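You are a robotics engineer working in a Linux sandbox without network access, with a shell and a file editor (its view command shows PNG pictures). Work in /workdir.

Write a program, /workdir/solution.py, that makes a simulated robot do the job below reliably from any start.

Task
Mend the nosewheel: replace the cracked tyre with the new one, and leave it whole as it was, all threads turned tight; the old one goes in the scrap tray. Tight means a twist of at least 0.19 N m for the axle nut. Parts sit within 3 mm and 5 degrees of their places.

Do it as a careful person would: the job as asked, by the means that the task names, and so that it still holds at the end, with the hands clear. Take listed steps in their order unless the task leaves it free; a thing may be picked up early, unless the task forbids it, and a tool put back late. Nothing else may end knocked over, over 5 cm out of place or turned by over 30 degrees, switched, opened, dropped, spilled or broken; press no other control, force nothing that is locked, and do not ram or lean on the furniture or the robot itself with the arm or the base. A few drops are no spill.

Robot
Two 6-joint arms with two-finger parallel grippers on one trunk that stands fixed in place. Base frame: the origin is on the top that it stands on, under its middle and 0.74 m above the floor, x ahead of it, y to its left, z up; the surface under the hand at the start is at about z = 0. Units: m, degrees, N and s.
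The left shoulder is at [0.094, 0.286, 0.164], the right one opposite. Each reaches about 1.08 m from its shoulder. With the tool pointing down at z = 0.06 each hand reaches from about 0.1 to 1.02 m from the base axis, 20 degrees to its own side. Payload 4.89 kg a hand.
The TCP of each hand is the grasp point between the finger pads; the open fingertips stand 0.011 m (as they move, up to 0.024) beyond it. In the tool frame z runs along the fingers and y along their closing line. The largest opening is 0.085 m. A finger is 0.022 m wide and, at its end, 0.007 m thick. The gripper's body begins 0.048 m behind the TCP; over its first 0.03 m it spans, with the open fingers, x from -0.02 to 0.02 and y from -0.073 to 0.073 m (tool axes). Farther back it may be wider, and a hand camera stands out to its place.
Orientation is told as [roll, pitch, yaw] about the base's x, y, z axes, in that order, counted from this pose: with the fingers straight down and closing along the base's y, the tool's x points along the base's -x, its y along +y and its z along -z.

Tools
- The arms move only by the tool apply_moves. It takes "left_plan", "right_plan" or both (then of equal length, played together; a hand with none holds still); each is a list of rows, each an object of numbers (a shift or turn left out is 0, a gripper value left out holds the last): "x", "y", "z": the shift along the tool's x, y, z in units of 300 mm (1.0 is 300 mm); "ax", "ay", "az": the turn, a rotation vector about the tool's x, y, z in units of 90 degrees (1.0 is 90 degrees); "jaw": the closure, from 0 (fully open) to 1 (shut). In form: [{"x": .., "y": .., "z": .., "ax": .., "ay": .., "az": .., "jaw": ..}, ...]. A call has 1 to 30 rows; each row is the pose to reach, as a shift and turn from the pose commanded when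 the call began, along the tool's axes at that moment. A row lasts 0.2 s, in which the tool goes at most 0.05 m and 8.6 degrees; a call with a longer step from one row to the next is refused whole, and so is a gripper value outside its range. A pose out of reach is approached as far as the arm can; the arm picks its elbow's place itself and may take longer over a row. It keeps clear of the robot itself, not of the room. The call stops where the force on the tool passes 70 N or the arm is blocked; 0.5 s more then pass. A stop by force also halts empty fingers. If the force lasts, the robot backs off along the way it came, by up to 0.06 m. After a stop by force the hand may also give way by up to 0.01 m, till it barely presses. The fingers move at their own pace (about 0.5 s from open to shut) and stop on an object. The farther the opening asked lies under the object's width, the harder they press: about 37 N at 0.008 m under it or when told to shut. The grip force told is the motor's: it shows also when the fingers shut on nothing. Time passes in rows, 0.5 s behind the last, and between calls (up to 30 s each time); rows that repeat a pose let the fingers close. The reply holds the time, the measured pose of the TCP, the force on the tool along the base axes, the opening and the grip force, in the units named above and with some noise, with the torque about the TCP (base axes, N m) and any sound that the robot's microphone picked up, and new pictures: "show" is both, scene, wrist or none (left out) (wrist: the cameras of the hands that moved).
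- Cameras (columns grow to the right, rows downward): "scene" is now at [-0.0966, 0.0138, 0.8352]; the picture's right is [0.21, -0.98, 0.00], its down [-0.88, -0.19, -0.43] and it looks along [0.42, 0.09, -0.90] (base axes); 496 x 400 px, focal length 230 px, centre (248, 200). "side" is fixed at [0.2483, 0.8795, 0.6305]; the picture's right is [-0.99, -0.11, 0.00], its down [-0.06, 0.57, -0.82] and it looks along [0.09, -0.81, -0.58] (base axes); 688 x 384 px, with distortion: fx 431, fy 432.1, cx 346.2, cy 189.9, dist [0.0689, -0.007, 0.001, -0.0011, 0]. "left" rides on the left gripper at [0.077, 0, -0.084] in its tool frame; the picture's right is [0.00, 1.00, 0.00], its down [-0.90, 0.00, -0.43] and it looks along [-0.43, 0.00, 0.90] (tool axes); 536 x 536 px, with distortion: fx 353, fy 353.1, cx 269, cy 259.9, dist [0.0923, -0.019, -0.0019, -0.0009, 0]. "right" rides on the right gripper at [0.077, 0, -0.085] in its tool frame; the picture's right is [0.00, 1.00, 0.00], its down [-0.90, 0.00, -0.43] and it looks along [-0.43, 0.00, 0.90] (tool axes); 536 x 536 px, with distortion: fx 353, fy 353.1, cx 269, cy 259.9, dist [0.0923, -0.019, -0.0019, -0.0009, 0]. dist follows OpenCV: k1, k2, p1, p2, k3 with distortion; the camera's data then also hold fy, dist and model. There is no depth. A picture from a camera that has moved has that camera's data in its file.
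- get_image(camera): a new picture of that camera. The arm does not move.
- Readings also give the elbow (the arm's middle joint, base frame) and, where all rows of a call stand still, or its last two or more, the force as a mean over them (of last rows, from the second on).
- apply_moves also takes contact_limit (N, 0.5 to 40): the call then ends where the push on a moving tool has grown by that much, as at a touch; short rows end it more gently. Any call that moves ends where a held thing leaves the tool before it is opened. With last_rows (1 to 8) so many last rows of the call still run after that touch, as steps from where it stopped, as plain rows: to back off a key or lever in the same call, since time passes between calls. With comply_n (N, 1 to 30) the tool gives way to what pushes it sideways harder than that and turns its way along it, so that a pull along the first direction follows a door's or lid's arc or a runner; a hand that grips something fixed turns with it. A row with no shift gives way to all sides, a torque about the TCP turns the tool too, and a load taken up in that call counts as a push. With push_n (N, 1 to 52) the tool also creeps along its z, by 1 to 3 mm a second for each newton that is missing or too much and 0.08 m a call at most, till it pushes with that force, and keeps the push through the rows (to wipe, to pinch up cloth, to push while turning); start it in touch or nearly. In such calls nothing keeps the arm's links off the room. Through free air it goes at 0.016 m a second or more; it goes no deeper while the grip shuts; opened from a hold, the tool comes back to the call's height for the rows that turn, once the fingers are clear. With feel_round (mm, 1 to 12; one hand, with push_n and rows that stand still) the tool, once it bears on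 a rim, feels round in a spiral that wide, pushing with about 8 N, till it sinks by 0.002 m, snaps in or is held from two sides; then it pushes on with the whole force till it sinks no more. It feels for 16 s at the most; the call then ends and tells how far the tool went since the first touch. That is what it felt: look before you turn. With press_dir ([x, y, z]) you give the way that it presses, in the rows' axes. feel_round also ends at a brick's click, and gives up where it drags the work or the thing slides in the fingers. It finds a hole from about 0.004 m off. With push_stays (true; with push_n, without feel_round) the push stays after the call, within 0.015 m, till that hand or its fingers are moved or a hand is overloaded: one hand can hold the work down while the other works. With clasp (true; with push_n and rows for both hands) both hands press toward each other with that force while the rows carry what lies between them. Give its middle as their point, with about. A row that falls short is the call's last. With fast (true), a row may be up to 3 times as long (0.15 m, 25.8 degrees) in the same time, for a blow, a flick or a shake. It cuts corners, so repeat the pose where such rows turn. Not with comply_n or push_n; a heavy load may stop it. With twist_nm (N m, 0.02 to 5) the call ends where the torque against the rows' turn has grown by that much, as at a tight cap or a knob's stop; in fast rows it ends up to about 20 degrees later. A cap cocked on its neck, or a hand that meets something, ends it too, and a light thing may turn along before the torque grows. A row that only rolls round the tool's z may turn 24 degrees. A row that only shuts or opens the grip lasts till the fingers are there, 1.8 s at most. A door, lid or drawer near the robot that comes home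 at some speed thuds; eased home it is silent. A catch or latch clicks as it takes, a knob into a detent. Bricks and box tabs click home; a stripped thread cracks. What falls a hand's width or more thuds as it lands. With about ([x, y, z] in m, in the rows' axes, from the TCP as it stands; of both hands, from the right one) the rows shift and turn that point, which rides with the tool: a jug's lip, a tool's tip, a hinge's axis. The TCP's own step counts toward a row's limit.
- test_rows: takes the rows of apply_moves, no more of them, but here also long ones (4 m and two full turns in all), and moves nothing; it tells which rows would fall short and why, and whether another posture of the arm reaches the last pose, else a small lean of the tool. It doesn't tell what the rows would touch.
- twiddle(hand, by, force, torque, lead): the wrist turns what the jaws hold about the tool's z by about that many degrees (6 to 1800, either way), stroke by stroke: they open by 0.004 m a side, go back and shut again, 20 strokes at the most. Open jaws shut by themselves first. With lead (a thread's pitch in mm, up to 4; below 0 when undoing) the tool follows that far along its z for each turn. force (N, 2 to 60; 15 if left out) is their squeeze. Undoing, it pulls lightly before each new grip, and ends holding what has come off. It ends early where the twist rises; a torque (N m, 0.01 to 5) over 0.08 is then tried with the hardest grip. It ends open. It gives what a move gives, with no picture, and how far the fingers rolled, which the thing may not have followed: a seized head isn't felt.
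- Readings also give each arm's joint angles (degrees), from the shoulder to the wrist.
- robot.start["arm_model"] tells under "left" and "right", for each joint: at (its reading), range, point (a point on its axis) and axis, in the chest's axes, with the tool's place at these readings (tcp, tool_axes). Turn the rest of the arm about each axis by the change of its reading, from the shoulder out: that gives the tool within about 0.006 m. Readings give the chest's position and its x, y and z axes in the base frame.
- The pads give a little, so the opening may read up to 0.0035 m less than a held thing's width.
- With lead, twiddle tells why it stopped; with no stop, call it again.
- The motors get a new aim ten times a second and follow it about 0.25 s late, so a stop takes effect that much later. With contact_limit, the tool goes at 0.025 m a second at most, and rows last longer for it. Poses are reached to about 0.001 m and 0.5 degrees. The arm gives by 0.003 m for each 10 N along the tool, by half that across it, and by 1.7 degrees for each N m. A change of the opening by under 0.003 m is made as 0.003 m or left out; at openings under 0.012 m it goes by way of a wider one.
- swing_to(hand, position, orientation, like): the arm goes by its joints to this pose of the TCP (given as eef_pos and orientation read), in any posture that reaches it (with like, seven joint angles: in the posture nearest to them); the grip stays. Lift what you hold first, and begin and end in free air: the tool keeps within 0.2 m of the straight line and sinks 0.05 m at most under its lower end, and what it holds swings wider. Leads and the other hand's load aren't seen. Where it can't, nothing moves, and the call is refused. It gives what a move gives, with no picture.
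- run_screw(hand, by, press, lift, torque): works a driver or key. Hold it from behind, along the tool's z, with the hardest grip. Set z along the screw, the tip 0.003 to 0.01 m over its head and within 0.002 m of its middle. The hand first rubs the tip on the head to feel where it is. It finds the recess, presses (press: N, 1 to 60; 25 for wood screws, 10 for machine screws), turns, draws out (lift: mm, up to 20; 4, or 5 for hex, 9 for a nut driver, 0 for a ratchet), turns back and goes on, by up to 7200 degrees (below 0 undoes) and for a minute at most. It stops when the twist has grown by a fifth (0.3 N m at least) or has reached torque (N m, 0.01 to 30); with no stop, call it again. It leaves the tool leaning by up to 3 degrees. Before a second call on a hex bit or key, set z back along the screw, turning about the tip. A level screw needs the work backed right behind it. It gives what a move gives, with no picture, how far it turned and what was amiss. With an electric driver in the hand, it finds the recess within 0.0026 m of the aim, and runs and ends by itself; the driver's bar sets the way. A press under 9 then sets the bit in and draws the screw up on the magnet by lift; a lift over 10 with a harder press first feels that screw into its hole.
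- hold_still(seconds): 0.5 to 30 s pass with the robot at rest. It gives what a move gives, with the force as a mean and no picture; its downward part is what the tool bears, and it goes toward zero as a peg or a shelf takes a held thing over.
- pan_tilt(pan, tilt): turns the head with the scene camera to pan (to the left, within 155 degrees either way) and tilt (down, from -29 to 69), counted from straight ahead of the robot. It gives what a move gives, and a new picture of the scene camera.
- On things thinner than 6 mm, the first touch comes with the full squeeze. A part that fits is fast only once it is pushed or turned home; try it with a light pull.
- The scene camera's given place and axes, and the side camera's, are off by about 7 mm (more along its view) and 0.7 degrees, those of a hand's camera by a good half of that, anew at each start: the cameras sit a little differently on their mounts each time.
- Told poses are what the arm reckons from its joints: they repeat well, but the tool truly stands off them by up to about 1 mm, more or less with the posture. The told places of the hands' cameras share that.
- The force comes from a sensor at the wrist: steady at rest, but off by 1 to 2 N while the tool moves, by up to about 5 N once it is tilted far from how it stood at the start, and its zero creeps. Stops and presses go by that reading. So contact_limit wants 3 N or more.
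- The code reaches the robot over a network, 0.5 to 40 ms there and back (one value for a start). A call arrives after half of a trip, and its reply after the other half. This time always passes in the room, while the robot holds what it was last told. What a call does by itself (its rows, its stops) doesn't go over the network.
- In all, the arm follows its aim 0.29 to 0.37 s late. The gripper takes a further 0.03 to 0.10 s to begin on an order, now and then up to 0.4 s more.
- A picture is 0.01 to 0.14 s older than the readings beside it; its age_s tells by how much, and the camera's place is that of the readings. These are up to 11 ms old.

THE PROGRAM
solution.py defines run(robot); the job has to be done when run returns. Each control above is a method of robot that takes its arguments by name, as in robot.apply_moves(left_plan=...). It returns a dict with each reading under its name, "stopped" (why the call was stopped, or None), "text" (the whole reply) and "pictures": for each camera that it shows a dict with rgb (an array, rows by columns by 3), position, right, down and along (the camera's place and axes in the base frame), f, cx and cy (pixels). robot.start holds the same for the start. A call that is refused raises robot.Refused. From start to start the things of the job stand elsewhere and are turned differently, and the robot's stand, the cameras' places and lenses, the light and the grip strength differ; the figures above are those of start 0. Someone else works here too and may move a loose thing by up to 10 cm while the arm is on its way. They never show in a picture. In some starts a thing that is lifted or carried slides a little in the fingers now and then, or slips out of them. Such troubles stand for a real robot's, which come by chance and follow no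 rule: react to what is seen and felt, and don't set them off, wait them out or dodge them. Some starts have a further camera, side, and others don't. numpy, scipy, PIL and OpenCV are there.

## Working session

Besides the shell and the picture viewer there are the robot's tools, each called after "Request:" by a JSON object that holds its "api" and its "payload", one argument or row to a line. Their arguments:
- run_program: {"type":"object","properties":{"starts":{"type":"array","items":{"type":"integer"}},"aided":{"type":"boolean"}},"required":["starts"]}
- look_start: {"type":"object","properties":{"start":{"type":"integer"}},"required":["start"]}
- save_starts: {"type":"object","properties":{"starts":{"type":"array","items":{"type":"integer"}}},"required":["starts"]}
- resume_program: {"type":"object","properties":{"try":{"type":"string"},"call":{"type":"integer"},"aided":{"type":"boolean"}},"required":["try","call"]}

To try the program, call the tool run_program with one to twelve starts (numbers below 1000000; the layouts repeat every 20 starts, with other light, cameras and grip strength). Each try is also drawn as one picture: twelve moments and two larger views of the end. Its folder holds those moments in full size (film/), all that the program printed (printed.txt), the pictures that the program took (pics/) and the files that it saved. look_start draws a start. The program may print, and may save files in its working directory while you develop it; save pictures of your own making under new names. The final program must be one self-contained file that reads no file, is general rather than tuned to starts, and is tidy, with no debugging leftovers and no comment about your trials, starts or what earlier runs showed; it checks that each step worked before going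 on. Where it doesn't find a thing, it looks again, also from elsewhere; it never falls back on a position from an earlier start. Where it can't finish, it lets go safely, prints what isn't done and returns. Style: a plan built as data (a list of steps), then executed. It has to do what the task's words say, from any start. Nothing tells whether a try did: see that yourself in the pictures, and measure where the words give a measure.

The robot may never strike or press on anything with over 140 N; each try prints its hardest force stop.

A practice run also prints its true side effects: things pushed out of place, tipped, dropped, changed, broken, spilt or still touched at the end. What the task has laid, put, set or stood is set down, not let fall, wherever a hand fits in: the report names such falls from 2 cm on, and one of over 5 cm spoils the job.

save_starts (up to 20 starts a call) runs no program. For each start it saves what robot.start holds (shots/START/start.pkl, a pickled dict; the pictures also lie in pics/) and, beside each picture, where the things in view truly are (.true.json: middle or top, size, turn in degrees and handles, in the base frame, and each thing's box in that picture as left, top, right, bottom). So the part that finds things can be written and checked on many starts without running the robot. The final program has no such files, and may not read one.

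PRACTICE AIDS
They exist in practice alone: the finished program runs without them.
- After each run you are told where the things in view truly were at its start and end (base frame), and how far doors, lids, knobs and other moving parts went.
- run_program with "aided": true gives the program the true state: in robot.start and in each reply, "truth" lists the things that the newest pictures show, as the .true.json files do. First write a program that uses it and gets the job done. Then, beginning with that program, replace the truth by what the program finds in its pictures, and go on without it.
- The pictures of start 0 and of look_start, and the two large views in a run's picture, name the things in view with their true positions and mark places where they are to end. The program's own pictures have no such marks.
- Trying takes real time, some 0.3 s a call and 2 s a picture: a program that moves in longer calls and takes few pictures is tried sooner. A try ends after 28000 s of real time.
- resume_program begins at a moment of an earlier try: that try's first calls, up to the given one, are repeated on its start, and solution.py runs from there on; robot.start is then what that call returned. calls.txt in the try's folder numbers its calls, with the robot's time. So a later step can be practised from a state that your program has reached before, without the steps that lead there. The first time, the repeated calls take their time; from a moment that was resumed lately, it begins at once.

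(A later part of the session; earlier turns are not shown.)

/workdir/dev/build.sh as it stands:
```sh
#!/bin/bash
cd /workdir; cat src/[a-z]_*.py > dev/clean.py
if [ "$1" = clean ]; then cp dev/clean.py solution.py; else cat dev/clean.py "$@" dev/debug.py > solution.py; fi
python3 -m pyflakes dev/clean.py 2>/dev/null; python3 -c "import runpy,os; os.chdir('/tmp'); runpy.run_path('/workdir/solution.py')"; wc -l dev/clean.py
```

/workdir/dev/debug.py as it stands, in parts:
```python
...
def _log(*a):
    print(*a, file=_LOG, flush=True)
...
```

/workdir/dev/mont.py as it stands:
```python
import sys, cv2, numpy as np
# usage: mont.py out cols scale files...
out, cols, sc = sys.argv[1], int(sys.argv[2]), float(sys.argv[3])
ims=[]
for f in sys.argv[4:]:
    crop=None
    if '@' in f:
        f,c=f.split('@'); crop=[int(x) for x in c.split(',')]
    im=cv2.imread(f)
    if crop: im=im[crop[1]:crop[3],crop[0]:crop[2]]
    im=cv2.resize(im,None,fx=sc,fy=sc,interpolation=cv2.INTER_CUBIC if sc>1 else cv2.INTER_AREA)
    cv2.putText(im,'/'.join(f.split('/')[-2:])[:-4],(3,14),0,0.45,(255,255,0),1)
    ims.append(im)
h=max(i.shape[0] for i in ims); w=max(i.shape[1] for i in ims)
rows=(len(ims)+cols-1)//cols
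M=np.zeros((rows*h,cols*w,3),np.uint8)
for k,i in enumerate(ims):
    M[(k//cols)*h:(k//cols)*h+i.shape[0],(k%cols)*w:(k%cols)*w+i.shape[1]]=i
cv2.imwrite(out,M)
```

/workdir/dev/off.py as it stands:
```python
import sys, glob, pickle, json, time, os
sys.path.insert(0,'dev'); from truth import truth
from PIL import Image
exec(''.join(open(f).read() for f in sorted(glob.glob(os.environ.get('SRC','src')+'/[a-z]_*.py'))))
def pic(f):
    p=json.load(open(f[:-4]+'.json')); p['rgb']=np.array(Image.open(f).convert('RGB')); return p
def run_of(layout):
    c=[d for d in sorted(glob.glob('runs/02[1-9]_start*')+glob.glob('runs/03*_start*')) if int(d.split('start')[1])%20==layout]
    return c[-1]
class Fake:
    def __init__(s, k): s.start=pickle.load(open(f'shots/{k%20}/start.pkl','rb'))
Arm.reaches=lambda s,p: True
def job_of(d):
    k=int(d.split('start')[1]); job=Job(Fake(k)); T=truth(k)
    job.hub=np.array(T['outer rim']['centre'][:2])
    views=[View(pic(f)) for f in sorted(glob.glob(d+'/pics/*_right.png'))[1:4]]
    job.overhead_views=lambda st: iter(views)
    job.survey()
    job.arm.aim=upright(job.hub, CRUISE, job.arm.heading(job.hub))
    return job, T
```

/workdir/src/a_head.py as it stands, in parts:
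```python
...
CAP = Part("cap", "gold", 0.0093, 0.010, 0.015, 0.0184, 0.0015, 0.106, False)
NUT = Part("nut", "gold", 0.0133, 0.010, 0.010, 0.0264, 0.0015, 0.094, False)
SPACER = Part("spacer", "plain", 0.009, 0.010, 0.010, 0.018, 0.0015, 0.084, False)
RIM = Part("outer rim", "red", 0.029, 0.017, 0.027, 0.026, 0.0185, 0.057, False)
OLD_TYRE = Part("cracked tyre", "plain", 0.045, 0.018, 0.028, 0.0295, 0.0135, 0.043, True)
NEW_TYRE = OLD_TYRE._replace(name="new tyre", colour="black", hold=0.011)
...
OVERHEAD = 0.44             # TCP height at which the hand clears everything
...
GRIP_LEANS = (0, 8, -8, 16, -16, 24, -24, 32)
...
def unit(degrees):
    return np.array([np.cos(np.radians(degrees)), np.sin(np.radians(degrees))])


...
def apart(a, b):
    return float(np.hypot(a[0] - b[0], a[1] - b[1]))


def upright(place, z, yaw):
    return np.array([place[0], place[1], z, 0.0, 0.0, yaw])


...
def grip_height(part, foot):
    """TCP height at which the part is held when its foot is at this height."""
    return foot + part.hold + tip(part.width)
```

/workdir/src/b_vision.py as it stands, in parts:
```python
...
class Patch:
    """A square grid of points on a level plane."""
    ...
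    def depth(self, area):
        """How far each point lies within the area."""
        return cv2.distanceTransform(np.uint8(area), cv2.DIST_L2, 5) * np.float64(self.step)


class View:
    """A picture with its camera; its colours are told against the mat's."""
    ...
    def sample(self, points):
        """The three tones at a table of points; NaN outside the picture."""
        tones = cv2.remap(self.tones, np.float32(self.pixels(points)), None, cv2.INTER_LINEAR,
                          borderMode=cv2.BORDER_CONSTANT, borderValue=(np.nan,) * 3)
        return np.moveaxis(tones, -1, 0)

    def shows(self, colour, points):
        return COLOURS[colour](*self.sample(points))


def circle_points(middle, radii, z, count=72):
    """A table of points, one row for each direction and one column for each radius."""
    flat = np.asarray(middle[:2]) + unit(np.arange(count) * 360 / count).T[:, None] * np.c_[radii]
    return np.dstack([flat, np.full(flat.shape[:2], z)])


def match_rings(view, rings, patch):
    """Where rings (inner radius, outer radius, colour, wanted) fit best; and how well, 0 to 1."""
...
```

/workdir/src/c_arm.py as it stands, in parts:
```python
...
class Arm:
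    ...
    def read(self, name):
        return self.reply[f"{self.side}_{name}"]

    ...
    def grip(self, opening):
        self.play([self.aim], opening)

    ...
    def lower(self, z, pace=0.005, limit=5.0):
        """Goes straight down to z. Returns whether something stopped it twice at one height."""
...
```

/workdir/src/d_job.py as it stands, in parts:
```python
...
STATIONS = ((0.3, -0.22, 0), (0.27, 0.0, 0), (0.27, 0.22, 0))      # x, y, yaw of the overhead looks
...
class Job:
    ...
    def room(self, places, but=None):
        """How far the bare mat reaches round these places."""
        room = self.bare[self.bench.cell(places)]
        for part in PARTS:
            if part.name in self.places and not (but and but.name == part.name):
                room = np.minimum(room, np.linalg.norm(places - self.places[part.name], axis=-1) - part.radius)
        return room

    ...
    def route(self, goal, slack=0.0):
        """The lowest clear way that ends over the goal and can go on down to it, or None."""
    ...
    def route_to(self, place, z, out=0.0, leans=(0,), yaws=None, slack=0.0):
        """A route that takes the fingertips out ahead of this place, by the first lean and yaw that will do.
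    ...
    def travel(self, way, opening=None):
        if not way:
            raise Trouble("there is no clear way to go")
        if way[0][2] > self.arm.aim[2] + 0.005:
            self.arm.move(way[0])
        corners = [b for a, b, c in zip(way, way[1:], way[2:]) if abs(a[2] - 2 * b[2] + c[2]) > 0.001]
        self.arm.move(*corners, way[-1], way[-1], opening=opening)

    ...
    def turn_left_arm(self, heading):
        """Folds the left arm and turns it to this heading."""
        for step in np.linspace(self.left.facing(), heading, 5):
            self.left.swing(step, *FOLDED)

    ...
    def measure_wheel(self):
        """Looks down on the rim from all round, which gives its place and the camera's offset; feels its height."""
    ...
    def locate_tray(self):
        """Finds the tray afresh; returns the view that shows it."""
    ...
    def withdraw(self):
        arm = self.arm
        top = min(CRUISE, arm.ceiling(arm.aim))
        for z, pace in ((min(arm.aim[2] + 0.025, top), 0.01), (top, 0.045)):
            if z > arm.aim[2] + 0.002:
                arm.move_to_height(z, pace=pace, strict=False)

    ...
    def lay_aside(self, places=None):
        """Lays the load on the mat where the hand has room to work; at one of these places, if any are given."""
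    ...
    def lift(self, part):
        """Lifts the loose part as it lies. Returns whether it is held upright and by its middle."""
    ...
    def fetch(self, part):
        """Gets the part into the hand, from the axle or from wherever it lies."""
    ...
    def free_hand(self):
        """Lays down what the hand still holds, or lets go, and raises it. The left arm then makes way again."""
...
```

```bash
cd /workdir && python3 - <<'EOF'
exec(open('dev/off.py').read())
import base64, zlib
job,T=job_of('runs/029_start2005')
b=base64.b64encode(zlib.compress(np.packbits(job.bare>0).tobytes())).decode()
model=json.dumps(job.robot.start['arm_model'])
open('dev/x_res.py','w').write(f'''

import base64, zlib
def _restore(self):
    m = np.unpackbits(np.frombuffer(zlib.decompress(base64.b64decode("{b}")), np.uint8))[:self.bare.size].reshape(self.bare.shape)
    self.bare = self.bench.depth(m); self.hub = np.array([0.24, 0.23]); self.walls = {tuple(map(float,job.walls))}
    self.leaflet = (np.array({job.leaflet[0].tolist()}), {float(job.leaflet[1])}); self.tray = np.array([0.27, -0.12]); self.left_home = 30.3
    self.mounted = {{NEW_TYRE, RIM}}
    self.places = {{NUT.name: np.array([0.274, 0.34]), CAP.name: np.array([0.355, 0.24]), SPACER.name: np.array([0.24, 0.16])}}
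    self.withdraw()
    ft = self.feel_top; self.feel_top = lambda p: ft(RIM)
    self.measure_wheel(); self.feel_top = ft
Job._restore = _restore
PLAN = [('restore', Job._restore)] + PLAN[-3:]
_init = Job.__init__
def _init2(self, robot):
    robot.start = dict(robot.start); robot.start.setdefault('arm_model', {model}); _init(self, robot)
Job.__init__ = _init2
''')
EOF
dev/build.sh dev/x_res.py; sed -n 280,297p runs/029_start2005/calls.txt | tr '\n' ';'
```

```text
1194 dev/clean.py
280 414.9 s apply_moves;281 414.9 s get_image;282 415.0 s test_rows;283 417.2 s apply_moves;284 417.3 s get_image;285 418.0 s test_rows;286 419.9 s apply_moves;287 419.9 s get_image;288 420.7 s test_rows;289 423.4 s apply_moves;290 423.4 s get_image;291 424.2 s test_rows;292 428.8 s apply_moves;293 428.8 s get_image;294 428.9 s test_rows;295 433.6 s apply_moves;296 437.1 s apply_moves;297 437.1 s get_image;
```

Request:
{"api": "resume_program", "payload": {
  "try": "029_start2005",
  "call": 296,
  "aided": true
}}

```text
start 2005: the program crashed; ended at 437 s after 0 calls; force stops 0; side effects: none; picture: runs/031_start2005/film.png
truly, at the start (base frame, m): tyre middle [0.112, 0.262, 0.014], turned 124.0 degrees; outer rim middle [0.24, 0.23, 0.07], turned -90.0 degrees; axle spacer middle [0.24, 0.23, 0.089], turned -90.0 degrees; axle nut middle [0.24, 0.23, 0.099], turned -90.0 degrees; axle cap middle [0.24, 0.23, 0.113], turned -90.0 degrees; cracked tyre middle [0.24, 0.23, 0.057], turned -90.0 degrees; scrap tray top [0.27, -0.12, 0.004], turned -90.0 degrees; leaflet middle [0.511, 0.25, 0.133], turned -93.0 degrees; duct tape middle [0.69, 0.68, 0.024], turned -78.0 degrees; scrap tray middle [0.27, -0.12, 0.015], turned -90.0 degrees
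truly, at the end (base frame, m): tyre middle [0.239, 0.23, 0.057], turned 128.0 degrees; outer rim middle [0.24, 0.23, 0.071], turned -45.0 degrees; axle spacer middle [0.402, 0.153, 0.009], turned 176.0 degrees; axle nut middle [0.274, 0.34, 0.005], turned 3.0 degrees; axle cap middle [0.355, 0.24, 0.008], turned -68.0 degrees; cracked tyre middle [0.272, -0.12, 0.018], turned -90.0 degrees; scrap tray top [0.27, -0.12, 0.004], turned -90.0 degrees
th("solution.py")["run"](Robot())
  File "solution.py", line 1271, in run
    try: _run(_Proxy(robot))
         ~~~~^^^^^^^^^^^^^^^
  File "solution.py", line 1188, in run
    job, steps = Job(robot), list(PLAN)
                 ~~~^^^^^^^
  File "solution.py", line 1211, in _init2
    robot.start = dict(robot.start); robot.start.setdefault('arm_model', {"left": {"at": [-30.34, -3.88, 0.01, 90.4, 86.58, 90.02, -30.44], "range": [[-170.0, 170.0], [-95.0, 112.0], [0.0, 0.0], [2.0, 164.0], [-66.0, 273.0], [-170.0, 170.0], [-175.0, 175.0]], "point": [[0.06, 0.42, 0.0], [0.1297, 0.3009, 0.0], [0.1297, 0.3009, 0.0], [0.0387, 0.3994, 0.4241], [0.3764, 0.5971, 0.4478], [0.4406, 0.4875, 0.4478], [0.527, 0.5381, 0.3479]], "axis": [[0.0, 0.0, -1.0], [-0.5051, 0.8631, 0.0], [0.0, 0.0, 0.0], [-0.5051, 0.8631, 0.0], [0.5051, -0.8631, 0.0], [0.8631, 0.5051, 0.0009], [-0.0006, -0.0008, 1.0]], "slides": [false, false, false, false, false, false, false], "tcp": [0.527, 0.5382, 0.2059], "tool_axes": [[-1.0, 0.0018, -0.0006], [0.0018, 1.0, 0.0008], [0.0006, 0.0008, -1.0]]}, "right": {"at": [42.09, 9.7, 0.0, 71.9, 81.61, 89.94, 42.26], "range": [[-170.0, 170.0], [-95.0, 112.0], [0.0, 0.0], [2.0, 164.0], [-66.0, 273.0], [-170.0, 170.0], [-175.0, 175.0]], "point": [[0.06, -0.42, 0.0], [-0.0325, -0.3176, 0.0], [-0.0325, -0.3176, 0.0], [0.1085, -0.3668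, 0.419], [0.3962, -0.1069, 0.4762], [0.3111, -0.0126, 0.4762], [0.3853, 0.0545, 0.3762]], "axis": [[0.0, 0.0, 1.0], [-0.6703, 0.7421, 0.0], [0.0, 0.0, 0.0], [-0.6703, 0.7421, 0.0], [0.6703, -0.7421, 0.0], [-0.7421, -0.6703, -0.0001], [-0.0006, 0.0008, -1.0]], "slides": [false, false, false, false, false, false, false], "tcp": [0.3852, 0.0546, 0.2342], "tool_axes": [[-1.0, 0.0029, 0.0006], [0.0029, 1.0, 0.0008], [-0.0006, 0.0008, -1.0]]}}); _init(self, robot)
                                                                                                                                                                                                                                                                                                                                                                                                                                                                                                                                                                                                                                          ^^^^^
NameError: name 'false' is not defined. Did you mean: 'False'?
```

```bash
cd /workdir && sed -i 's/false/False/g' dev/x_res.py && dev/build.sh dev/x_res.py
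```

```text
1194 dev/clean.py
```

Request:
{"api": "resume_program", "payload": {
  "try": "029_start2005",
  "call": 296,
  "aided": true
}}

```text
start 2005: the program ran to its end; ended at 826 s after 255 calls; force stops 0; side effects: none; picture: runs/032_start2005/film.png
truly, at the start (base frame, m): tyre middle [0.112, 0.262, 0.014], turned 124.0 degrees; outer rim middle [0.24, 0.23, 0.07], turned -90.0 degrees; axle spacer middle [0.24, 0.23, 0.089], turned -90.0 degrees; axle nut middle [0.24, 0.23, 0.099], turned -90.0 degrees; axle cap middle [0.24, 0.23, 0.113], turned -90.0 degrees; cracked tyre middle [0.24, 0.23, 0.057], turned -90.0 degrees; scrap tray top [0.27, -0.12, 0.004], turned -90.0 degrees; leaflet middle [0.511, 0.25, 0.133], turned -93.0 degrees; duct tape middle [0.69, 0.68, 0.024], turned -78.0 degrees; scrap tray middle [0.27, -0.12, 0.015], turned -90.0 degrees
truly, at the end (base frame, m): tyre middle [0.24, 0.23, 0.057], turned 127.0 degrees; outer rim middle [0.24, 0.23, 0.07], turned -45.0 degrees; axle spacer middle [0.24, 0.23, 0.089], turned 62.0 degrees; axle cap middle [0.24, 0.23, 0.113], turned -50.0 degrees; cracked tyre middle [0.272, -0.12, 0.018], turned -90.0 degrees; scrap tray top [0.27, -0.12, 0.004], turned -90.0 degrees; scrap tray middle [0.27, -0.12, 0.015], turned -90.0 degrees
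While trying to screw the nut on tight: stopped in row 3 (right hand): the held thing left the tool; the commanded pose is now the measured one.
The nosewheel is mended.
```

```bash
cd /workdir && grep -A150 "^>fit  spacer" runs/032_start2005/log.txt | grep "find_lie\|<way_to\|>seize\|STOP\|^!\|g[1-9]\|<lift" | grep -v ">find_lie" | cut -c1-135 | head -36
```

```text
<find_lie ([400.6 152.6],0.0000,unclear,None)
<way_to_grip (spacer,([435.6 225.0 170.0],[430.7 217.7 170.0],[425.8 210.4 170.0],[420.9 203.1 170.0]))
>seize  spacer 0.0000 ([435.6 225.0 170.0],[430.7 217.7 170.0],[425.8 210.4 170.0],[420.9 203.1 170.0])
   #51 r t501.7 p[386.3 152.2 26.7] o[0.0 23.8 -177.4] F[-0.6 0.0 3.8] Mz0.08 w10.0 g37   
   #52 r t503.0 p[386.2 151.9 51.1] o[0.1 23.8 -177.4] F[-0.2 -0.6 0.4] Mz0.04 w10.0 g37   
   #53 r t504.2 p[386.1 152.0 170.0] o[0.0 23.9 -177.4] F[-0.6 -1.0 0.4] Mz0.07 w10.0 g37   
<lift False
   #56 r t508.8 p[340.9 300.7 170.3] o[-0.1 24.0 44.1] F[0.0 -0.6 0.3] Mz-0.03 w10.0 g37   
   #57 r t513.4 p[340.6 300.5 70.3] o[-0.2 24.0 44.1] F[-0.3 -0.8 0.9] Mz-0.04 w10.0 g37 conta=6  
   #58 r t515.3 p[340.7 300.4 41.2] o[-0.2 24.0 44.1] F[0.0 -0.4 0.2] Mz-0.02 w10.0 g36 conta=6  
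   #59 r t518.4 p[340.1 300.7 26.9] o[-0.1 24.0 44.1] F[-0.3 -0.4 1.4] Mz-0.02 w10.0 g36 conta=3.5 STOP  the force on the tool changed 
   #60 r t519.5 p[340.1 300.7 26.9] o[-0.1 24.0 44.1] F[-0.4 -0.5 1.1] Mz-0.02 w10.0 g37 conta=3.5 STOP  the force on the tool changed 
<find_lie ([328.3 289.9],0.0000,aside,131.3087)
<way_to_grip (spacer,([389.7 348.5 170.0],[383.2 339.8 170.0],[376.7 331.2 170.0],[370.2 322.5 170.0]))
>seize  spacer 0.0000 ([389.7 348.5 170.0],[383.2 339.8 170.0],[376.7 331.2 170.0],[370.2 322.5 170.0])
   #71 r t537.1 p[337.3 279.5 28.5] o[0.1 24.0 -48.4] F[0.9 -1.3 0.6] Mz0.02 w17.2 g37   
   #72 r t538.3 p[337.2 279.2 53.3] o[0.1 24.0 -48.4] F[0.9 -1.6 -0.2] Mz-0.01 w17.2 g37   
   #73 r t539.6 p[337.7 279.1 169.8] o[0.1 24.0 -48.4] F[0.4 -1.7 -0.3] Mz-0.04 w17.2 g36   
<lift False
   #76 r t542.4 p[401.5 -4.3 169.8] o[0.0 66.1 -51.7] F[1.7 -2.0 0.5] Mz0.08 w17.2 g37   
   #77 r t547.1 p[401.5 -4.0 73.1] o[0.0 66.1 -51.7] F[1.9 -2.2 1.0] Mz0.08 w17.2 g37 conta=6  
   #78 r t548.5 p[401.8 -3.9 53.6] o[0.1 66.1 -51.6] F[1.9 -2.4 0.8] Mz0.06 w17.2 g37 conta=6  
   #79 r t553.2 p[400.8 -4.1 24.0] o[0.0 66.1 -51.6] F[2.2 -2.2 0.9] Mz0.11 w17.2 g37 conta=3.5  
   #80 r t554.7 p[401.0 -4.0 19.8] o[0.0 66.1 -51.7] F[1.9 -2.4 2.3] Mz0.07 w17.2 g37 conta=3.5 STOP  the force on the tool changed by 
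   #81 r t555.8 p[401.0 -4.0 19.8] o[0.0 66.1 -51.6] F[1.9 -2.2 1.6] Mz0.07 w17.2 g36 conta=3.5 STOP  the force on the tool changed by 
<find_lie ([393.9 1.4],0.0000,up,None)
<way_to_grip (spacer,([437.4 -50.1 170.0],[430.1 -41.5 170.0],[422.9 -33.0 170.0],[415.6 -24.4 170.0]))
>seize  spacer 0.0000 ([437.4 -50.1 170.0],[430.1 -41.5 170.0],[422.9 -33.0 170.0],[415.6 -24.4 170.0])
   #92 r t572.5 p[393.4 1.5 25.9] o[0.0 0.0 -7.8] F[-0.2 -0.7 1.2] Mz0.01 w17.7 g36   
   #93 r t573.7 p[393.7 1.5 51.1] o[0.0 0.0 -7.8] F[-0.4 -0.6 -0.5] Mz0.0 w17.7 g37   
   #94 r t575.0 p[393.7 1.4 170.0] o[0.0 0.0 -7.8] F[-0.1 -0.6 -0.5] Mz0.0 w17.7 g37   
<lift True
   #96 r t577.3 p[238.9 229.7 170.1] o[0.1 0.1 -11.8] F[0.2 -1.0 0.4] Mz0.01 w17.7 g37   
   #97 r t579.0 p[240.0 230.0 145.8] o[0.1 0.1 -11.8] F[-0.4 -0.8 1.1] Mz0.02 w17.7 g37 conta=5  
   #98 r t583.6 p[240.0 230.0 115.9] o[0.1 0.1 -11.8] F[0.0 -0.8 0.5] Mz0.01 w17.7 g36 conta=4  
   #99 r t585.6 p[240.1 230.0 109.8] o[0.1 0.1 -11.8] F[0.4 -0.6 1.1] Mz0.02 w17.7 g37 conta=4 STOP  the force on the tool changed by a
```

```bash
cd /workdir && cat > dev/x_far.py <<'EOF'


# staging: the left arm carries parts far off; the cracked tyre is left on the tray's wall
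_rng = np.random.default_rng()
def _far(self, part):
    if part is None: part = (RIM, SPACER, NUT, CAP)[_rng.integers(4)]
    pts = np.c_[_rng.uniform(0.1, 0.65, 400), _rng.uniform(0.15, 0.66, 400)]
    pts = [p for p in pts if self.room(p[None], part)[0] > part.radius + 0.015 and apart(p, self.left.base) > 0.17]
    far = []
    for p in pts:
        if len(far) < 8 and not self.route_to(p, grip_height(part, 0.0), leans=(0, 16, -16, 24, -24)): far.append(p)
    self.travel(self.route(upright(STATIONS[0], OVERHEAD, 0)))
    self.arm = self.left
    self.turn_left_arm(self.left_home)
    old = self.places[part.name].copy()
    self.lift(part); self.lay_aside(far)
    _log('=== FAR', part.name, np.round(self.places[part.name] * 1e3))
    d = self.places[part.name] - old
    self.places[part.name] = self.places[part.name] - d / np.linalg.norm(d) * min(0.09, np.linalg.norm(d))
    self.free_hand()
def _edge(self):
    self.locate_tray(); self.fetch(OLD_TYRE)
    k = _rng.integers(4); half = (0.065, 0.075)[k % 2]
    p = self.tray + unit(90 * k) * (half + _rng.choice([-1, 1]) * _rng.uniform(0.012, 0.032)) + unit(90 * k + 90) * _rng.uniform(-0.04, 0.04)
    self.travel(self.route_to(p, 0.07, leans=GRIP_LEANS)); self.arm.lower(0.07, limit=3); self.arm.grip(0.0); self.arm.load = None; self.withdraw()
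    self.places[OLD_TYRE.name] = p
    _log('=== EDGE', np.round(p * 1e3))
Job._far, Job._edge = _far, _edge
PLAN.insert(10, ('stage tyre', Job._far, NEW_TYRE))
PLAN.insert(12, ('stage part', Job._far, None))
PLAN.insert(9, ('stage edge', Job._edge))
EOF
dev/build.sh dev/x_far.py
```

```text
1194 dev/clean.py
```

Request:
{"api": "run_program", "payload": {
  "starts": [210,217,202,204,212,209],
  "aided": true
}}

```text
start 210: the program ran to its end; ended at 951 s after 714 calls; force stops 0; side effects: none; picture: runs/033_start210/film.png
truly, at the start (base frame, m): tyre middle [0.477, 0.29, 0.014], turned 143.0 degrees; outer rim middle [0.24, 0.18, 0.07], turned -90.0 degrees; axle nut middle [0.24, 0.18, 0.099], turned -90.0 degrees; axle cap middle [0.24, 0.18, 0.113], turned -90.0 degrees; cracked tyre middle [0.24, 0.18, 0.057], turned -90.0 degrees; scrap tray top [0.27, -0.17, 0.004], turned -90.0 degrees; leaflet middle [0.526, -0.025, 0.133], turned -75.0 degrees
truly, at the end (base frame, m): tyre middle [0.24, 0.18, 0.057], turned 154.0 degrees; outer rim middle [0.24, 0.18, 0.07], turned -1.0 degrees; axle spacer middle [0.24, 0.18, 0.089], turned 130.0 degrees; axle nut middle [0.24, 0.18, 0.099], turned -26.0 degrees; axle cap middle [0.24, 0.18, 0.113], turned -91.0 degrees; cracked tyre middle [0.269, -0.175, 0.018], turned -84.0 degrees; scrap tray top [0.27, -0.169, 0.004], turned -89.0 degrees; scrap tray middle [0.27, -0.169, 0.015], turned -89.0 degrees
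The nosewheel is mended.

start 217: the program ran to its end; ended at 983 s after 727 calls; force stops 0; side effects: none; picture: runs/033_start217/film.png
truly, at the start (base frame, m): tyre middle [0.213, 0.464, 0.014], turned -74.0 degrees; outer rim middle [0.24, 0.23, 0.07], turned -90.0 degrees; axle spacer middle [0.24, 0.23, 0.089], turned -90.0 degrees; axle nut middle [0.24, 0.23, 0.099], turned -90.0 degrees; axle cap middle [0.24, 0.23, 0.113], turned -90.0 degrees; cracked tyre middle [0.24, 0.23, 0.057], turned -90.0 degrees; scrap tray top [0.27, -0.12, 0.004], turned -90.0 degrees; leaflet middle [0.505, 0.193, 0.133], turned -106.0 degrees; scrap tray middle [0.27, -0.12, 0.015], turned -90.0 degrees
truly, at the end (base frame, m): tyre middle [0.24, 0.231, 0.057], turned -114.0 degrees; outer rim middle [0.24, 0.23, 0.07], turned -91.0 degrees; axle nut middle [0.24, 0.23, 0.099], turned -46.0 degrees; axle cap middle [0.24, 0.23, 0.113], turned -159.0 degrees; cracked tyre middle [0.264, -0.116, 0.018], turned -102.0 degrees; scrap tray top [0.269, -0.116, 0.004], turned -90.0 degrees; scrap tray middle [0.269, -0.116, 0.015], turned -90.0 degrees
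The nosewheel is mended.

start 202: the program ran to its end; ended at 964 s after 1256 calls; force stops 0; side effects: none; picture: runs/033_start202/film.png
truly, at the start (base frame, m): tyre middle [0.156, 0.201, 0.014], turned -95.0 degrees; outer rim middle [0.24, -0.02, 0.07], turned -90.0 degrees; axle nut middle [0.24, -0.02, 0.099], turned -90.0 degrees; axle cap middle [0.24, -0.02, 0.113], turned -90.0 degrees; cracked tyre middle [0.24, -0.02, 0.057], turned -90.0 degrees; leaflet middle [0.569, -0.19, 0.133], turned -79.0 degrees; stubby screwdriver middle [0.69, -0.66, 0.017], turned -110.0 degrees
truly, at the end (base frame, m): inner rim middle [0.24, -0.02, 0.049], turned -90.0 degrees; tyre middle [0.24, -0.02, 0.057], turned -81.0 degrees; outer rim middle [0.24, -0.02, 0.07], turned -94.0 degrees; axle spacer middle [0.24, -0.02, 0.089], turned -161.0 degrees; axle nut middle [0.24, -0.02, 0.099], turned -32.0 degrees; axle cap middle [0.24, -0.02, 0.113], turned -45.0 degrees; cracked tyre middle [0.271, -0.379, 0.018], turned -160.0 degrees; scrap tray top [0.272, -0.374, 0.004], turned -89.0 degrees; leaflet middle [0.57, -0.191, 0.133], turned -79.0 degrees
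While trying to stage part: the hand has no room to take the nut.
While trying to stage part: the hand has no room to take the nut.
While trying to stage part: the hand has no room to take the nut.
The nosewheel is mended.

start 204: the program ran to its end; ended at 900 s after 676 calls; force stops 0; side effects: none; picture: runs/033_start204/film.png
truly, at the start (base frame, m): tyre middle [0.292, 0.189, 0.014], turned 9.0 degrees; outer rim middle [0.19, 0.13, 0.07], turned -90.0 degrees; axle spacer middle [0.19, 0.13, 0.089], turned -90.0 degrees; axle nut middle [0.19, 0.13, 0.099], turned -90.0 degrees; axle cap middle [0.19, 0.13, 0.113], turned -90.0 degrees; cracked tyre middle [0.19, 0.13, 0.057], turned -90.0 degrees; scrap tray top [0.22, -0.22, 0.004], turned -90.0 degrees; leaflet middle [0.517, -0.069, 0.133], turned -81.0 degrees
truly, at the end (base frame, m): tyre middle [0.19, 0.13, 0.057], turned -23.0 degrees; outer rim middle [0.19, 0.13, 0.07], turned -104.0 degrees; axle spacer middle [0.19, 0.13, 0.089], turned -134.0 degrees; axle nut middle [0.19, 0.13, 0.099], turned -46.0 degrees; axle cap middle [0.19, 0.13, 0.113], turned -89.0 degrees; cracked tyre middle [0.221, -0.222, 0.018], turned -90.0 degrees; scrap tray top [0.223, -0.225, 0.004], turned -90.0 degrees; leaflet middle [0.517, -0.069, 0.133], turned -81.0 degrees; scrap tray middle [0.223, -0.225, 0.015], turned -90.0 degrees
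The nosewheel is mended.

start 212: the program ran to its end; ended at 1049 s after 970 calls; force stops 0; side effects: none; picture: runs/033_start212/film.png
truly, at the start (base frame, m): tyre middle [0.141, 0.267, 0.014], turned 50.0 degrees; outer rim middle [0.14, 0.13, 0.07], turned -90.0 degrees; axle spacer middle [0.14, 0.13, 0.089], turned -90.0 degrees; axle nut middle [0.14, 0.13, 0.099], turned -90.0 degrees; axle cap middle [0.14, 0.13, 0.113], turned -90.0 degrees; cracked tyre middle [0.14, 0.13, 0.057], turned -90.0 degrees; scrap tray top [0.17, -0.22, 0.004], turned -90.0 degrees; leaflet middle [0.451, 0.125, 0.133], turned -93.0 degrees; duct tape middle [0.59, 0.58, 0.024], turned -78.0 degrees
truly, at the end (base frame, m): tyre middle [0.14, 0.13, 0.057], turned -53.0 degrees; outer rim middle [0.14, 0.13, 0.07], turned -122.0 degrees; axle spacer middle [0.14, 0.13, 0.089], turned -90.0 degrees; axle nut middle [0.14, 0.13, 0.099], turned -73.0 degrees; axle cap middle [0.14, 0.13, 0.113], turned -87.0 degrees; cracked tyre middle [0.169, -0.219, 0.018], turned -87.0 degrees; scrap tray top [0.167, -0.22, 0.004], turned -90.0 degrees
While trying to stage tyre: the new tyre is not in sight.
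While trying to screw the nut on tight: the nut does not go down the axle.
The nosewheel is mended.

start 209: the program ran to its end; ended at 888 s after 659 calls; force stops 0; side effects: none; picture: runs/033_start209/film.png
truly, at the start (base frame, m): tyre middle [0.372, 0.411, 0.014], turned -157.0 degrees; outer rim middle [0.19, 0.23, 0.07], turned -90.0 degrees; axle nut middle [0.19, 0.23, 0.099], turned -90.0 degrees; axle cap middle [0.19, 0.23, 0.113], turned -90.0 degrees; cracked tyre middle [0.19, 0.23, 0.057], turned -90.0 degrees; scrap tray top [0.22, -0.12, 0.004], turned -90.0 degrees; leaflet middle [0.478, 0.018, 0.133], turned -92.0 degrees; duct tape middle [0.64, 0.68, 0.024], turned -78.0 degrees
truly, at the end (base frame, m): tyre middle [0.19, 0.23, 0.057], turned -140.0 degrees; outer rim middle [0.19, 0.23, 0.07], turned -97.0 degrees; axle nut middle [0.19, 0.23, 0.099], turned -178.0 degrees; axle cap middle [0.19, 0.23, 0.113], turned -88.0 degrees; cracked tyre middle [0.217, -0.13, 0.018], turned -109.0 degrees; scrap tray top [0.215, -0.12, 0.004], turned -90.0 degrees
The nosewheel is mended.
```

```bash
cd /workdir && for k in 210 217 202 204 212 209; do echo "-- $k"; grep "===\|bring_near\|brush_off\|^!lift\|^!thread\|REFUSED\|short" runs/033_start$k/log.txt | grep -v " test " | cut -c1-100 | uniq; grep -A12 "=== EDGE" runs/033_start$k/log.txt | grep -o "cracked tyre\[[^ ]* [^ ]* [^ ]*" | head -1; done; grep -B28 -A8 "^!thread_on" runs/033_start212/log.txt | grep -v " test " | cut -c1-200 | tail -30
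```

```text
-- 210
=== EDGE [ 357. -174.]
>brush_off_tray_wall  cracked tyre [359.0 -173.6]
=== FAR new tyre [552. 550.]
!lift the new tyre is not in sight
>bring_near  new tyre
=== FAR spacer [613. 430.]
!lift the hand has no room to take the spacer
>bring_near  spacer
cracked tyre[357 -172 31]t30
-- 217
=== EDGE [ 291. -213.]
>brush_off_tray_wall  cracked tyre [294.9 -217.3]
=== FAR new tyre [459. 578.]
!lift the new tyre is not in sight
>bring_near  new tyre
=== FAR cap [579. 571.]
!lift the cap is not in sight
>bring_near  cap
cracked tyre[291 -213 32]t32
-- 202
=== EDGE [ 271. -275.]
>brush_off_tray_wall  cracked tyre [272.9 -280.6]
=== FAR new tyre [504. 538.]
!lift the new tyre is not in sight
>bring_near  new tyre
!lift the hand has no room to take the nut
=== FAR spacer [613. 182.]
cracked tyre[269 -280 32]t32
-- 204
=== EDGE [ 189. -158.]
>brush_off_tray_wall  cracked tyre [186.8 -155.6]
=== FAR new tyre [577. 324.]
!lift the hand has no room to take the new tyre
>bring_near  new tyre
=== FAR cap [626. 233.]
!lift the hand has no room to take the cap
>bring_near  cap
cracked tyre[189 -158 44]t0
-- 212
=== EDGE [ 141. -211.]
!lift the new tyre is not in sight
=== FAR new tyre [475. 569.]
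!lift the new tyre is not in sight
>bring_near  new tyre
=== FAR outer rim [446. 505.]
!lift the hand has no room to take the outer rim
>bring_near  outer rim
!thread_on the nut does not go down the axle
cracked tyre[139 -212 31]t22
-- 209
=== EDGE [ 307. -120.]
>brush_off_tray_wall  cracked tyre [305.5 -121.9]
=== FAR new tyre [511. 466.]
!lift the hand has no room to take the new tyre
>bring_near  new tyre
=== FAR nut [649. 317.]
!lift the hand has no room to take the nut
>bring_near  nut
cracked tyre[302 -120 32]t33
<examine (,([224.1 209.8],0.0000,up,None))
<locate (,([224.1 209.8],0.0000,up,None))
>way_to_grip   nut ([224.1 209.8],0.0000,up,None)
<way_to_grip (nut,([300.4 194.4 170.0],[287.7 196.9 170.0],[275.0 199.5 170.0],[262.3 202.1 170.0]))
>seize  nut 0.0000 ([300.4 194.4 170.0],[287.7 196.9 170.0],[275.0 199.5 170.0],[262.3 202.1 170.0])
   #813 r t807.3 p[223.9 210.3 170.0] o[0.0 -0.3 -11.3] F[0.5 -0.9 0.4] Mz0.0 w42.8 g0   
   #814 r t811.9 p[224.7 209.3 70.3] o[0.0 -0.3 -11.3] F[-0.1 -0.3 0.6] Mz0.02 w42.8 g0 conta=7  
   #815 r t814.3 p[224.7 209.5 26.1] o[0.0 -0.3 -11.3] F[0.4 -0.8 0.7] Mz0.02 w42.8 g0 conta=7  
   #816 r t815.3 p[224.7 209.4 26.1] o[0.0 -0.3 -11.3] F[0.3 -0.7 1.3] Mz0.02 w26.4 g33   
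   #817 r t816.5 p[224.6 209.7 50.9] o[0.1 -0.3 -11.3] F[0.6 0.1 -0.5] Mz0.0 w26.4 g33   
   #818 r t817.7 p[224.3 209.5 170.5] o[0.0 -0.3 -11.3] F[0.7 0.0 -0.1] Mz-0.01 w26.0 g33   
<lift True
>thread_on  nut
   #820 r t819.1 p[139.3 130.3 169.9] o[0.0 -0.3 -7.1] F[0.6 -0.1 0.3] Mz0.01 w26.0 g32   
   #821 r t820.9 p[139.5 130.6 144.4] o[0.1 -0.3 -7.1] F[0.4 -0.4 0.1] Mz0.01 w26.0 g33 conta=5  
   #822 r t822.6 p[140.1 130.4 140.0] o[0.1 -0.3 -7.1] F[0.2 -0.5 0.1] Mz0.0 w26.0 g33 conta=4 STOP  the force on the tool changed by as much as  
   #823 r t825.1 p[140.5 130.2 127.9] o[0.0 -0.3 -7.1] F[0.7 -0.6 1.1] Mz0.01 w26.0 g33 conta=4 STOP  the force on the tool changed by as much as  
   #824 r t826.0 p[140.5 130.2 127.9] o[0.0 -0.3 -7.1] F[0.6 -0.6 1.0] Mz0.02 w26.0 g33 conta=4 STOP  the force on the tool changed by as much as  
   #825 r t829.8 p[140.5 130.1 127.8] o[0.3 -0.1 -7.0] F[0.3 0.4 0.8] Mz0.01 w26.0 g32 push_=6 feel_=4 STOP  it sank and bears again, or is held from two the right tool went since the first touch: [0.
   #826 r t830.9 p[140.5 130.1 127.8] o[0.2 -0.1 -7.0] F[0.6 0.1 0.8] Mz0.01 w26.0 g32 conta=4 STOP  the force on the tool changed by as much as  
   #827 r t832.0 p[140.5 130.1 127.8] o[0.2 -0.1 -7.0] F[0.0 0.0 0.7] Mz0.02 w26.0 g33 conta=4 STOP  the force on the tool changed by as much as  
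!thread_on the nut does not go down the axle
!fit the nut does not go down the axle
>free_hand 
   #828 r t833.2 p[140.8 130.1 153.1] o[0.3 -0.1 -7.0] F[0.2 -0.4 -0.6] Mz0.0 w26.0 g33   
   #829 r t834.0 p[140.4 129.6 169.8] o[0.3 -0.1 -7.0] F[0.7 -0.8 -0.4] Mz0.0 w26.0 g32   
>lay_aside 
   #831 r t835.4 p[240.1 190.3 169.8] o[-0.2 0.0 -28.5] F[0.1 0.1 0.4] Mz0.01 w26.0 g33   
>set_down  0.0000
   #832 r t840.0 p[240.4 189.9 71.5] o[-0.2 0.0 -28.5] F[0.8 -0.1 0.5] Mz0.03 w26.0 g33 conta=6  
```

View /workdir/runs/033_start212/film.png

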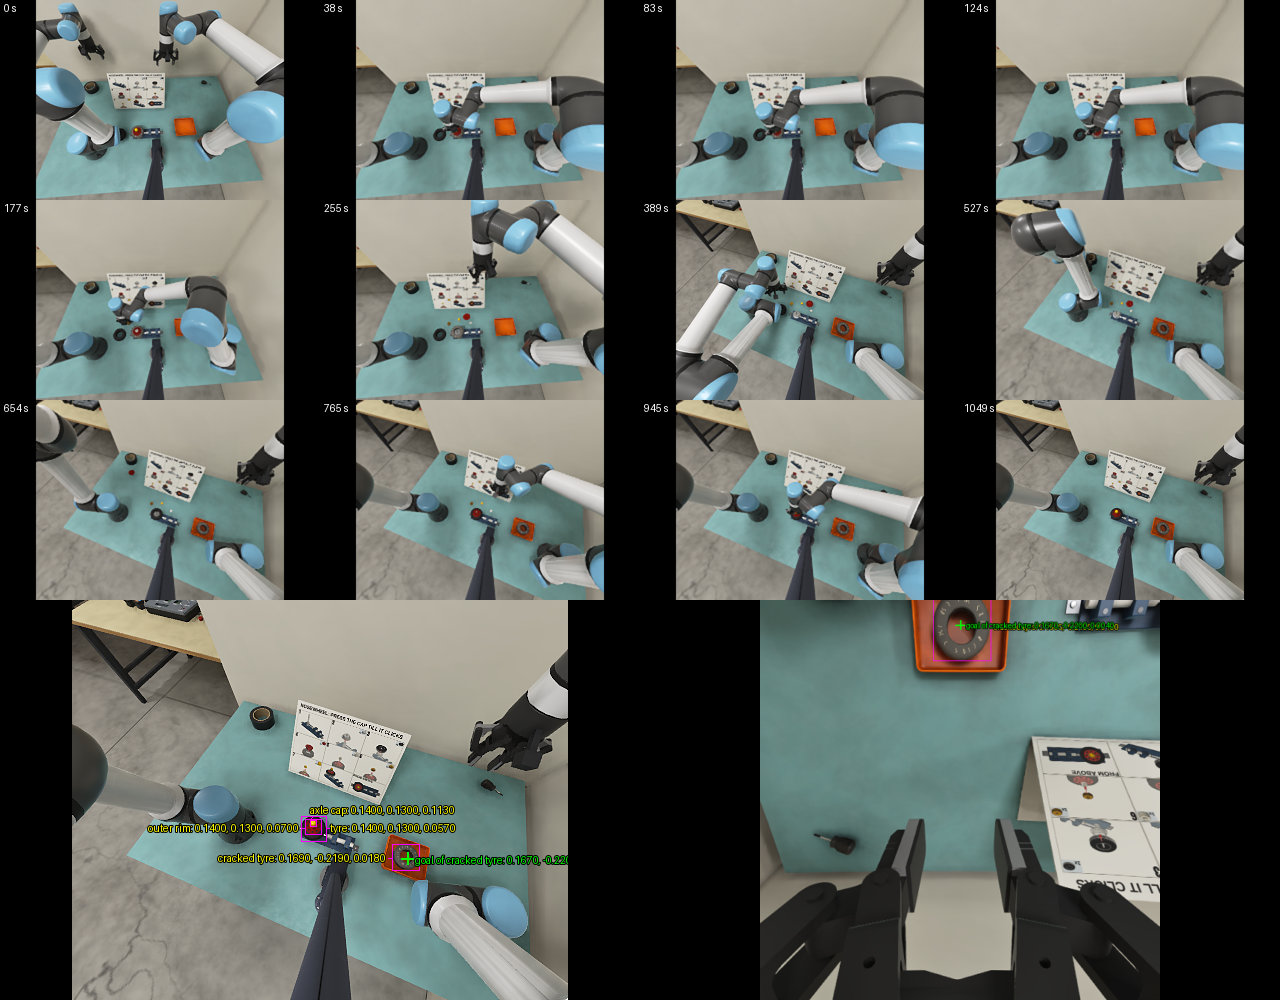

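```bash
cd /workdir && python3 - <<'EOF'
import re,glob
for f in sorted(glob.glob('runs/033_*/log.txt')):
    L=open(f).read().split('\n'); out=[]
    for i,l in enumerate(L):
        m=re.search(r'#(\d+) (l|r) t\S+ p\[(\S+) (\S+) (\S+)\].*F\[(\S+) (\S+) (\S+)\]',l)
        if m and m[2]=='l' and (max(abs(float(m[k])) for k in (6,7,8))>5 or 'heard' in l or ('STOP' in l and 'asked' not in l and 'changed by' not in l) or 'reach' in l): out.append(l[:220])
    print(f,len(out)); print('\n'.join(out[:5]))
EOF
grep -B14 -A3 "^!lift the new tyre is not in sight" runs/033_start212/log.txt | head -20 | cut -c1-150; grep -A12 "^>lift  new tyre" runs/033_start212/log.txt | head -16 | cut -c1-150
```

```text
runs/033_start202/log.txt 0

runs/033_start204/log.txt 0

runs/033_start209/log.txt 0

runs/033_start210/log.txt 0

runs/033_start212/log.txt 0

runs/033_start217/log.txt 0

   #339 l t382.7 p[200.9 264.7 169.5] o[-0.1 -0.2 1.9] F[0.4 0.3 0.3] Mz0.02 w85.2 g0   
   #340 PIC 26 inner rim[140 130 49]t0 tyre[141 267 14]t0 outer rim[271 70 14]t0 axle spacer[220 40 5]t0 axle nut[224 210 5]t0 axle cap[255 130 8]t0 c
   #342 l t385.3 p[300.8 200.7 439.7] o[-0.1 -0.4 70.0] F[0.2 0.4 -0.5] Mz0.02 w85.2 g0   
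   #343 PIC 27 inner rim[140 130 49]t0 tyre[141 267 14]t0 outer rim[271 70 14]t0 axle spacer[220 40 5]t0 axle nut[224 210 5]t0 axle cap[255 130 8]t0 c
>examine  new tyre [150.0 264.0]
   #344 test left hand would fall short: row 11, 12, 13 (row 11: the arm would meet the robot's body; short by 0.021 m and 0.0 degrees; no clear postu
   #345 test left hand would fall short: row 12, 13 (row 12: the arm would meet the robot's body; short by 0.025 m and 2.0 degrees; no clear posture r
   #347 l t387.7 p[194.9 293.1 169.6] o[0.1 -0.1 33.1] F[0.5 0.1 0.3] Mz0.03 w85.2 g0   
   #348 PIC 28 inner rim[140 130 49]t0 tyre[141 267 14]t0 outer rim[271 70 14]t0 axle spacer[220 40 5]t0 axle nut[224 210 5]t0 axle cap[255 130 8]t0 c
   #349 test left hand would fall short: row 11, 12, 13, 14 (row 11: joint 6 at its end (1 is at the shoulder); short by 0.026 m and 11.0 degrees; ano
>head_view 
   #350 PIC 29 inner rim[140 130 49]t0 tyre[141 267 14]t0 outer rim[271 70 14]t0 axle spacer[220 40 5]t0 axle nut[224 210 5]t0 axle cap[255 130 8]t0 c
<head_view 
!locate the new tyre is not in sight
!lift the new tyre is not in sight
!_far the new tyre is not in sight
>free_hand 
   #351 l t390.0 p[194.9 293.1 169.7] o[0.1 -0.1 33.1] F[0.5 0.0 0.4] Mz0.02 w85.2 g0   
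--
   #464 r t484.2 p[268.9 220.2 437.6] o[-0.3 0.1 -0.1] F[0.3 -0.3 0.6] Mz0.01 w14.0 g0   
>lift  new tyre
>locate  new tyre
>examine  new tyre [148.0 268.0]
   #327 l t374.2 p[200.7 273.0 169.7] o[0.2 -0.2 5.1] F[0.4 0.3 -0.4] Mz0.02 w85.2 g0   
   #328 PIC 22 inner rim[140 130 49]t0 tyre[141 267 14]t0 outer rim[271 70 14]t0 axle spacer[220 40 5]t0 axle nut[224 210 5]t0 axle cap[255 130 8]t0 c
   #330 l t375.9 p[145.9 268.5 300.0] o[0.1 -0.1 4.7] F[0.6 0.1 -0.6] Mz0.01 w85.2 g0   
   #331 PIC 23 inner rim[140 130 49]t0 tyre[141 267 14]t0 outer rim[271 70 14]t0 axle spacer[220 40 5]t0 axle nut[224 210 5]t0 axle cap[255 130 8]t0 c
   #333 l t378.4 p[270.6 0.3 439.6] o[0.0 0.0 0.0] F[-0.3 0.4 -0.7] Mz0.0 w85.2 g0   
   #334 PIC 24 inner rim[140 130 49]t0 tyre[141 267 14]t0 outer rim[271 70 14]t0 axle spacer[220 40 5]t0 axle nut[224 210 5]t0 axle cap[255 130 8]t0 c
   #336 l t380.3 p[270.2 220.2 440.1] o[-0.1 0.0 0.0] F[0.4 -0.1 -0.2] Mz0.02 w85.2 g0   
   #337 PIC 25 inner rim[140 130 49]t0 tyre[141 267 14]t0 outer rim[271 70 14]t0 axle spacer[220 40 5]t0 axle nut[224 210 5]t0 axle cap[255 130 8]t0 c
>examine  new tyre [148.0 262.0]
   #339 l t382.7 p[200.9 264.7 169.5] o[-0.1 -0.2 1.9] F[0.4 0.3 0.3] Mz0.02 w85.2 g0   
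--
>lift  new tyre
>locate  new tyre
```

```bash
cd /workdir && ls runs/033_start212/pics | grep left.png | head -12 | tr '\n' ' '; cat > /tmp/t2.py <<'EOF'
exec(open('dev/off.py').read())
fs=sorted(glob.glob('runs/033_start212/pics/*_left.png'))[1:3]
os.system('python3 dev/mont.py /tmp/m.png 2 0.8 '+' '.join(fs))
for f in fs:
    v=View(pic(f)); p=np.array([0.141,0.267]); part=NEW_TYRE
    rings=[(i*part.radius,o*part.radius,part.colour,w) for i,o,w in ((0.0, 0.22, False), (0.64, 0.89, True), (1.24, 1.42, False))]
    print(f, match_rings(v,rings,Patch(p,0.05,0.014,0.002)))
    q=match_rings(v,rings,Patch(p,0.05,0.014,0.002))[0]
    for r in (0.004,0.03,0.035,0.04,0.06):
        pts=circle_points(q,[r],0.014); t=v.sample(pts); print('  ',r,np.round(np.nanmedian(t,axis=(1,2)),2),v.shows('black',pts).mean().round(2), np.isfinite(t[0]).mean())
EOF
python3 /tmp/t2.py
```

```text
000_left.png 367_left.png 370_left.png 373_left.png 376_left.png 379_left.png 382_left.png 387_left.png 455_left.png 458_left.png 461_left.png 464_left.png runs/033_start212/pics/367_left.png (array([0.135, 0.253]), 0.18346460163593292)
   0.004 [-0.01 -0.01 -0.94] 0.24 1.0
   0.03 [ 0.29 -0.01 -1.54] 1.0 1.0
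   0.035 [ 0.29 -0.01 -1.45] 1.0 1.0
   0.04 [ 0.28 -0.   -1.23] 0.65 1.0
   0.06 [-0.01  0.01 -0.13] 0.0 0.8194444444444444
runs/033_start212/pics/370_left.png (array([0.147, 0.253]), 0.16150885820388794)
   0.004 [ 0.01  0.   -1.  ] 0.36 1.0
   0.03 [ 0.29 -0.01 -1.52] 1.0 1.0
   0.035 [ 0.29 -0.01 -1.52] 1.0 1.0
   0.04 [ 0.25 -0.   -1.3 ] 0.62 1.0
   0.06 [-0.01 -0.   -0.23] 0.11 1.0
```

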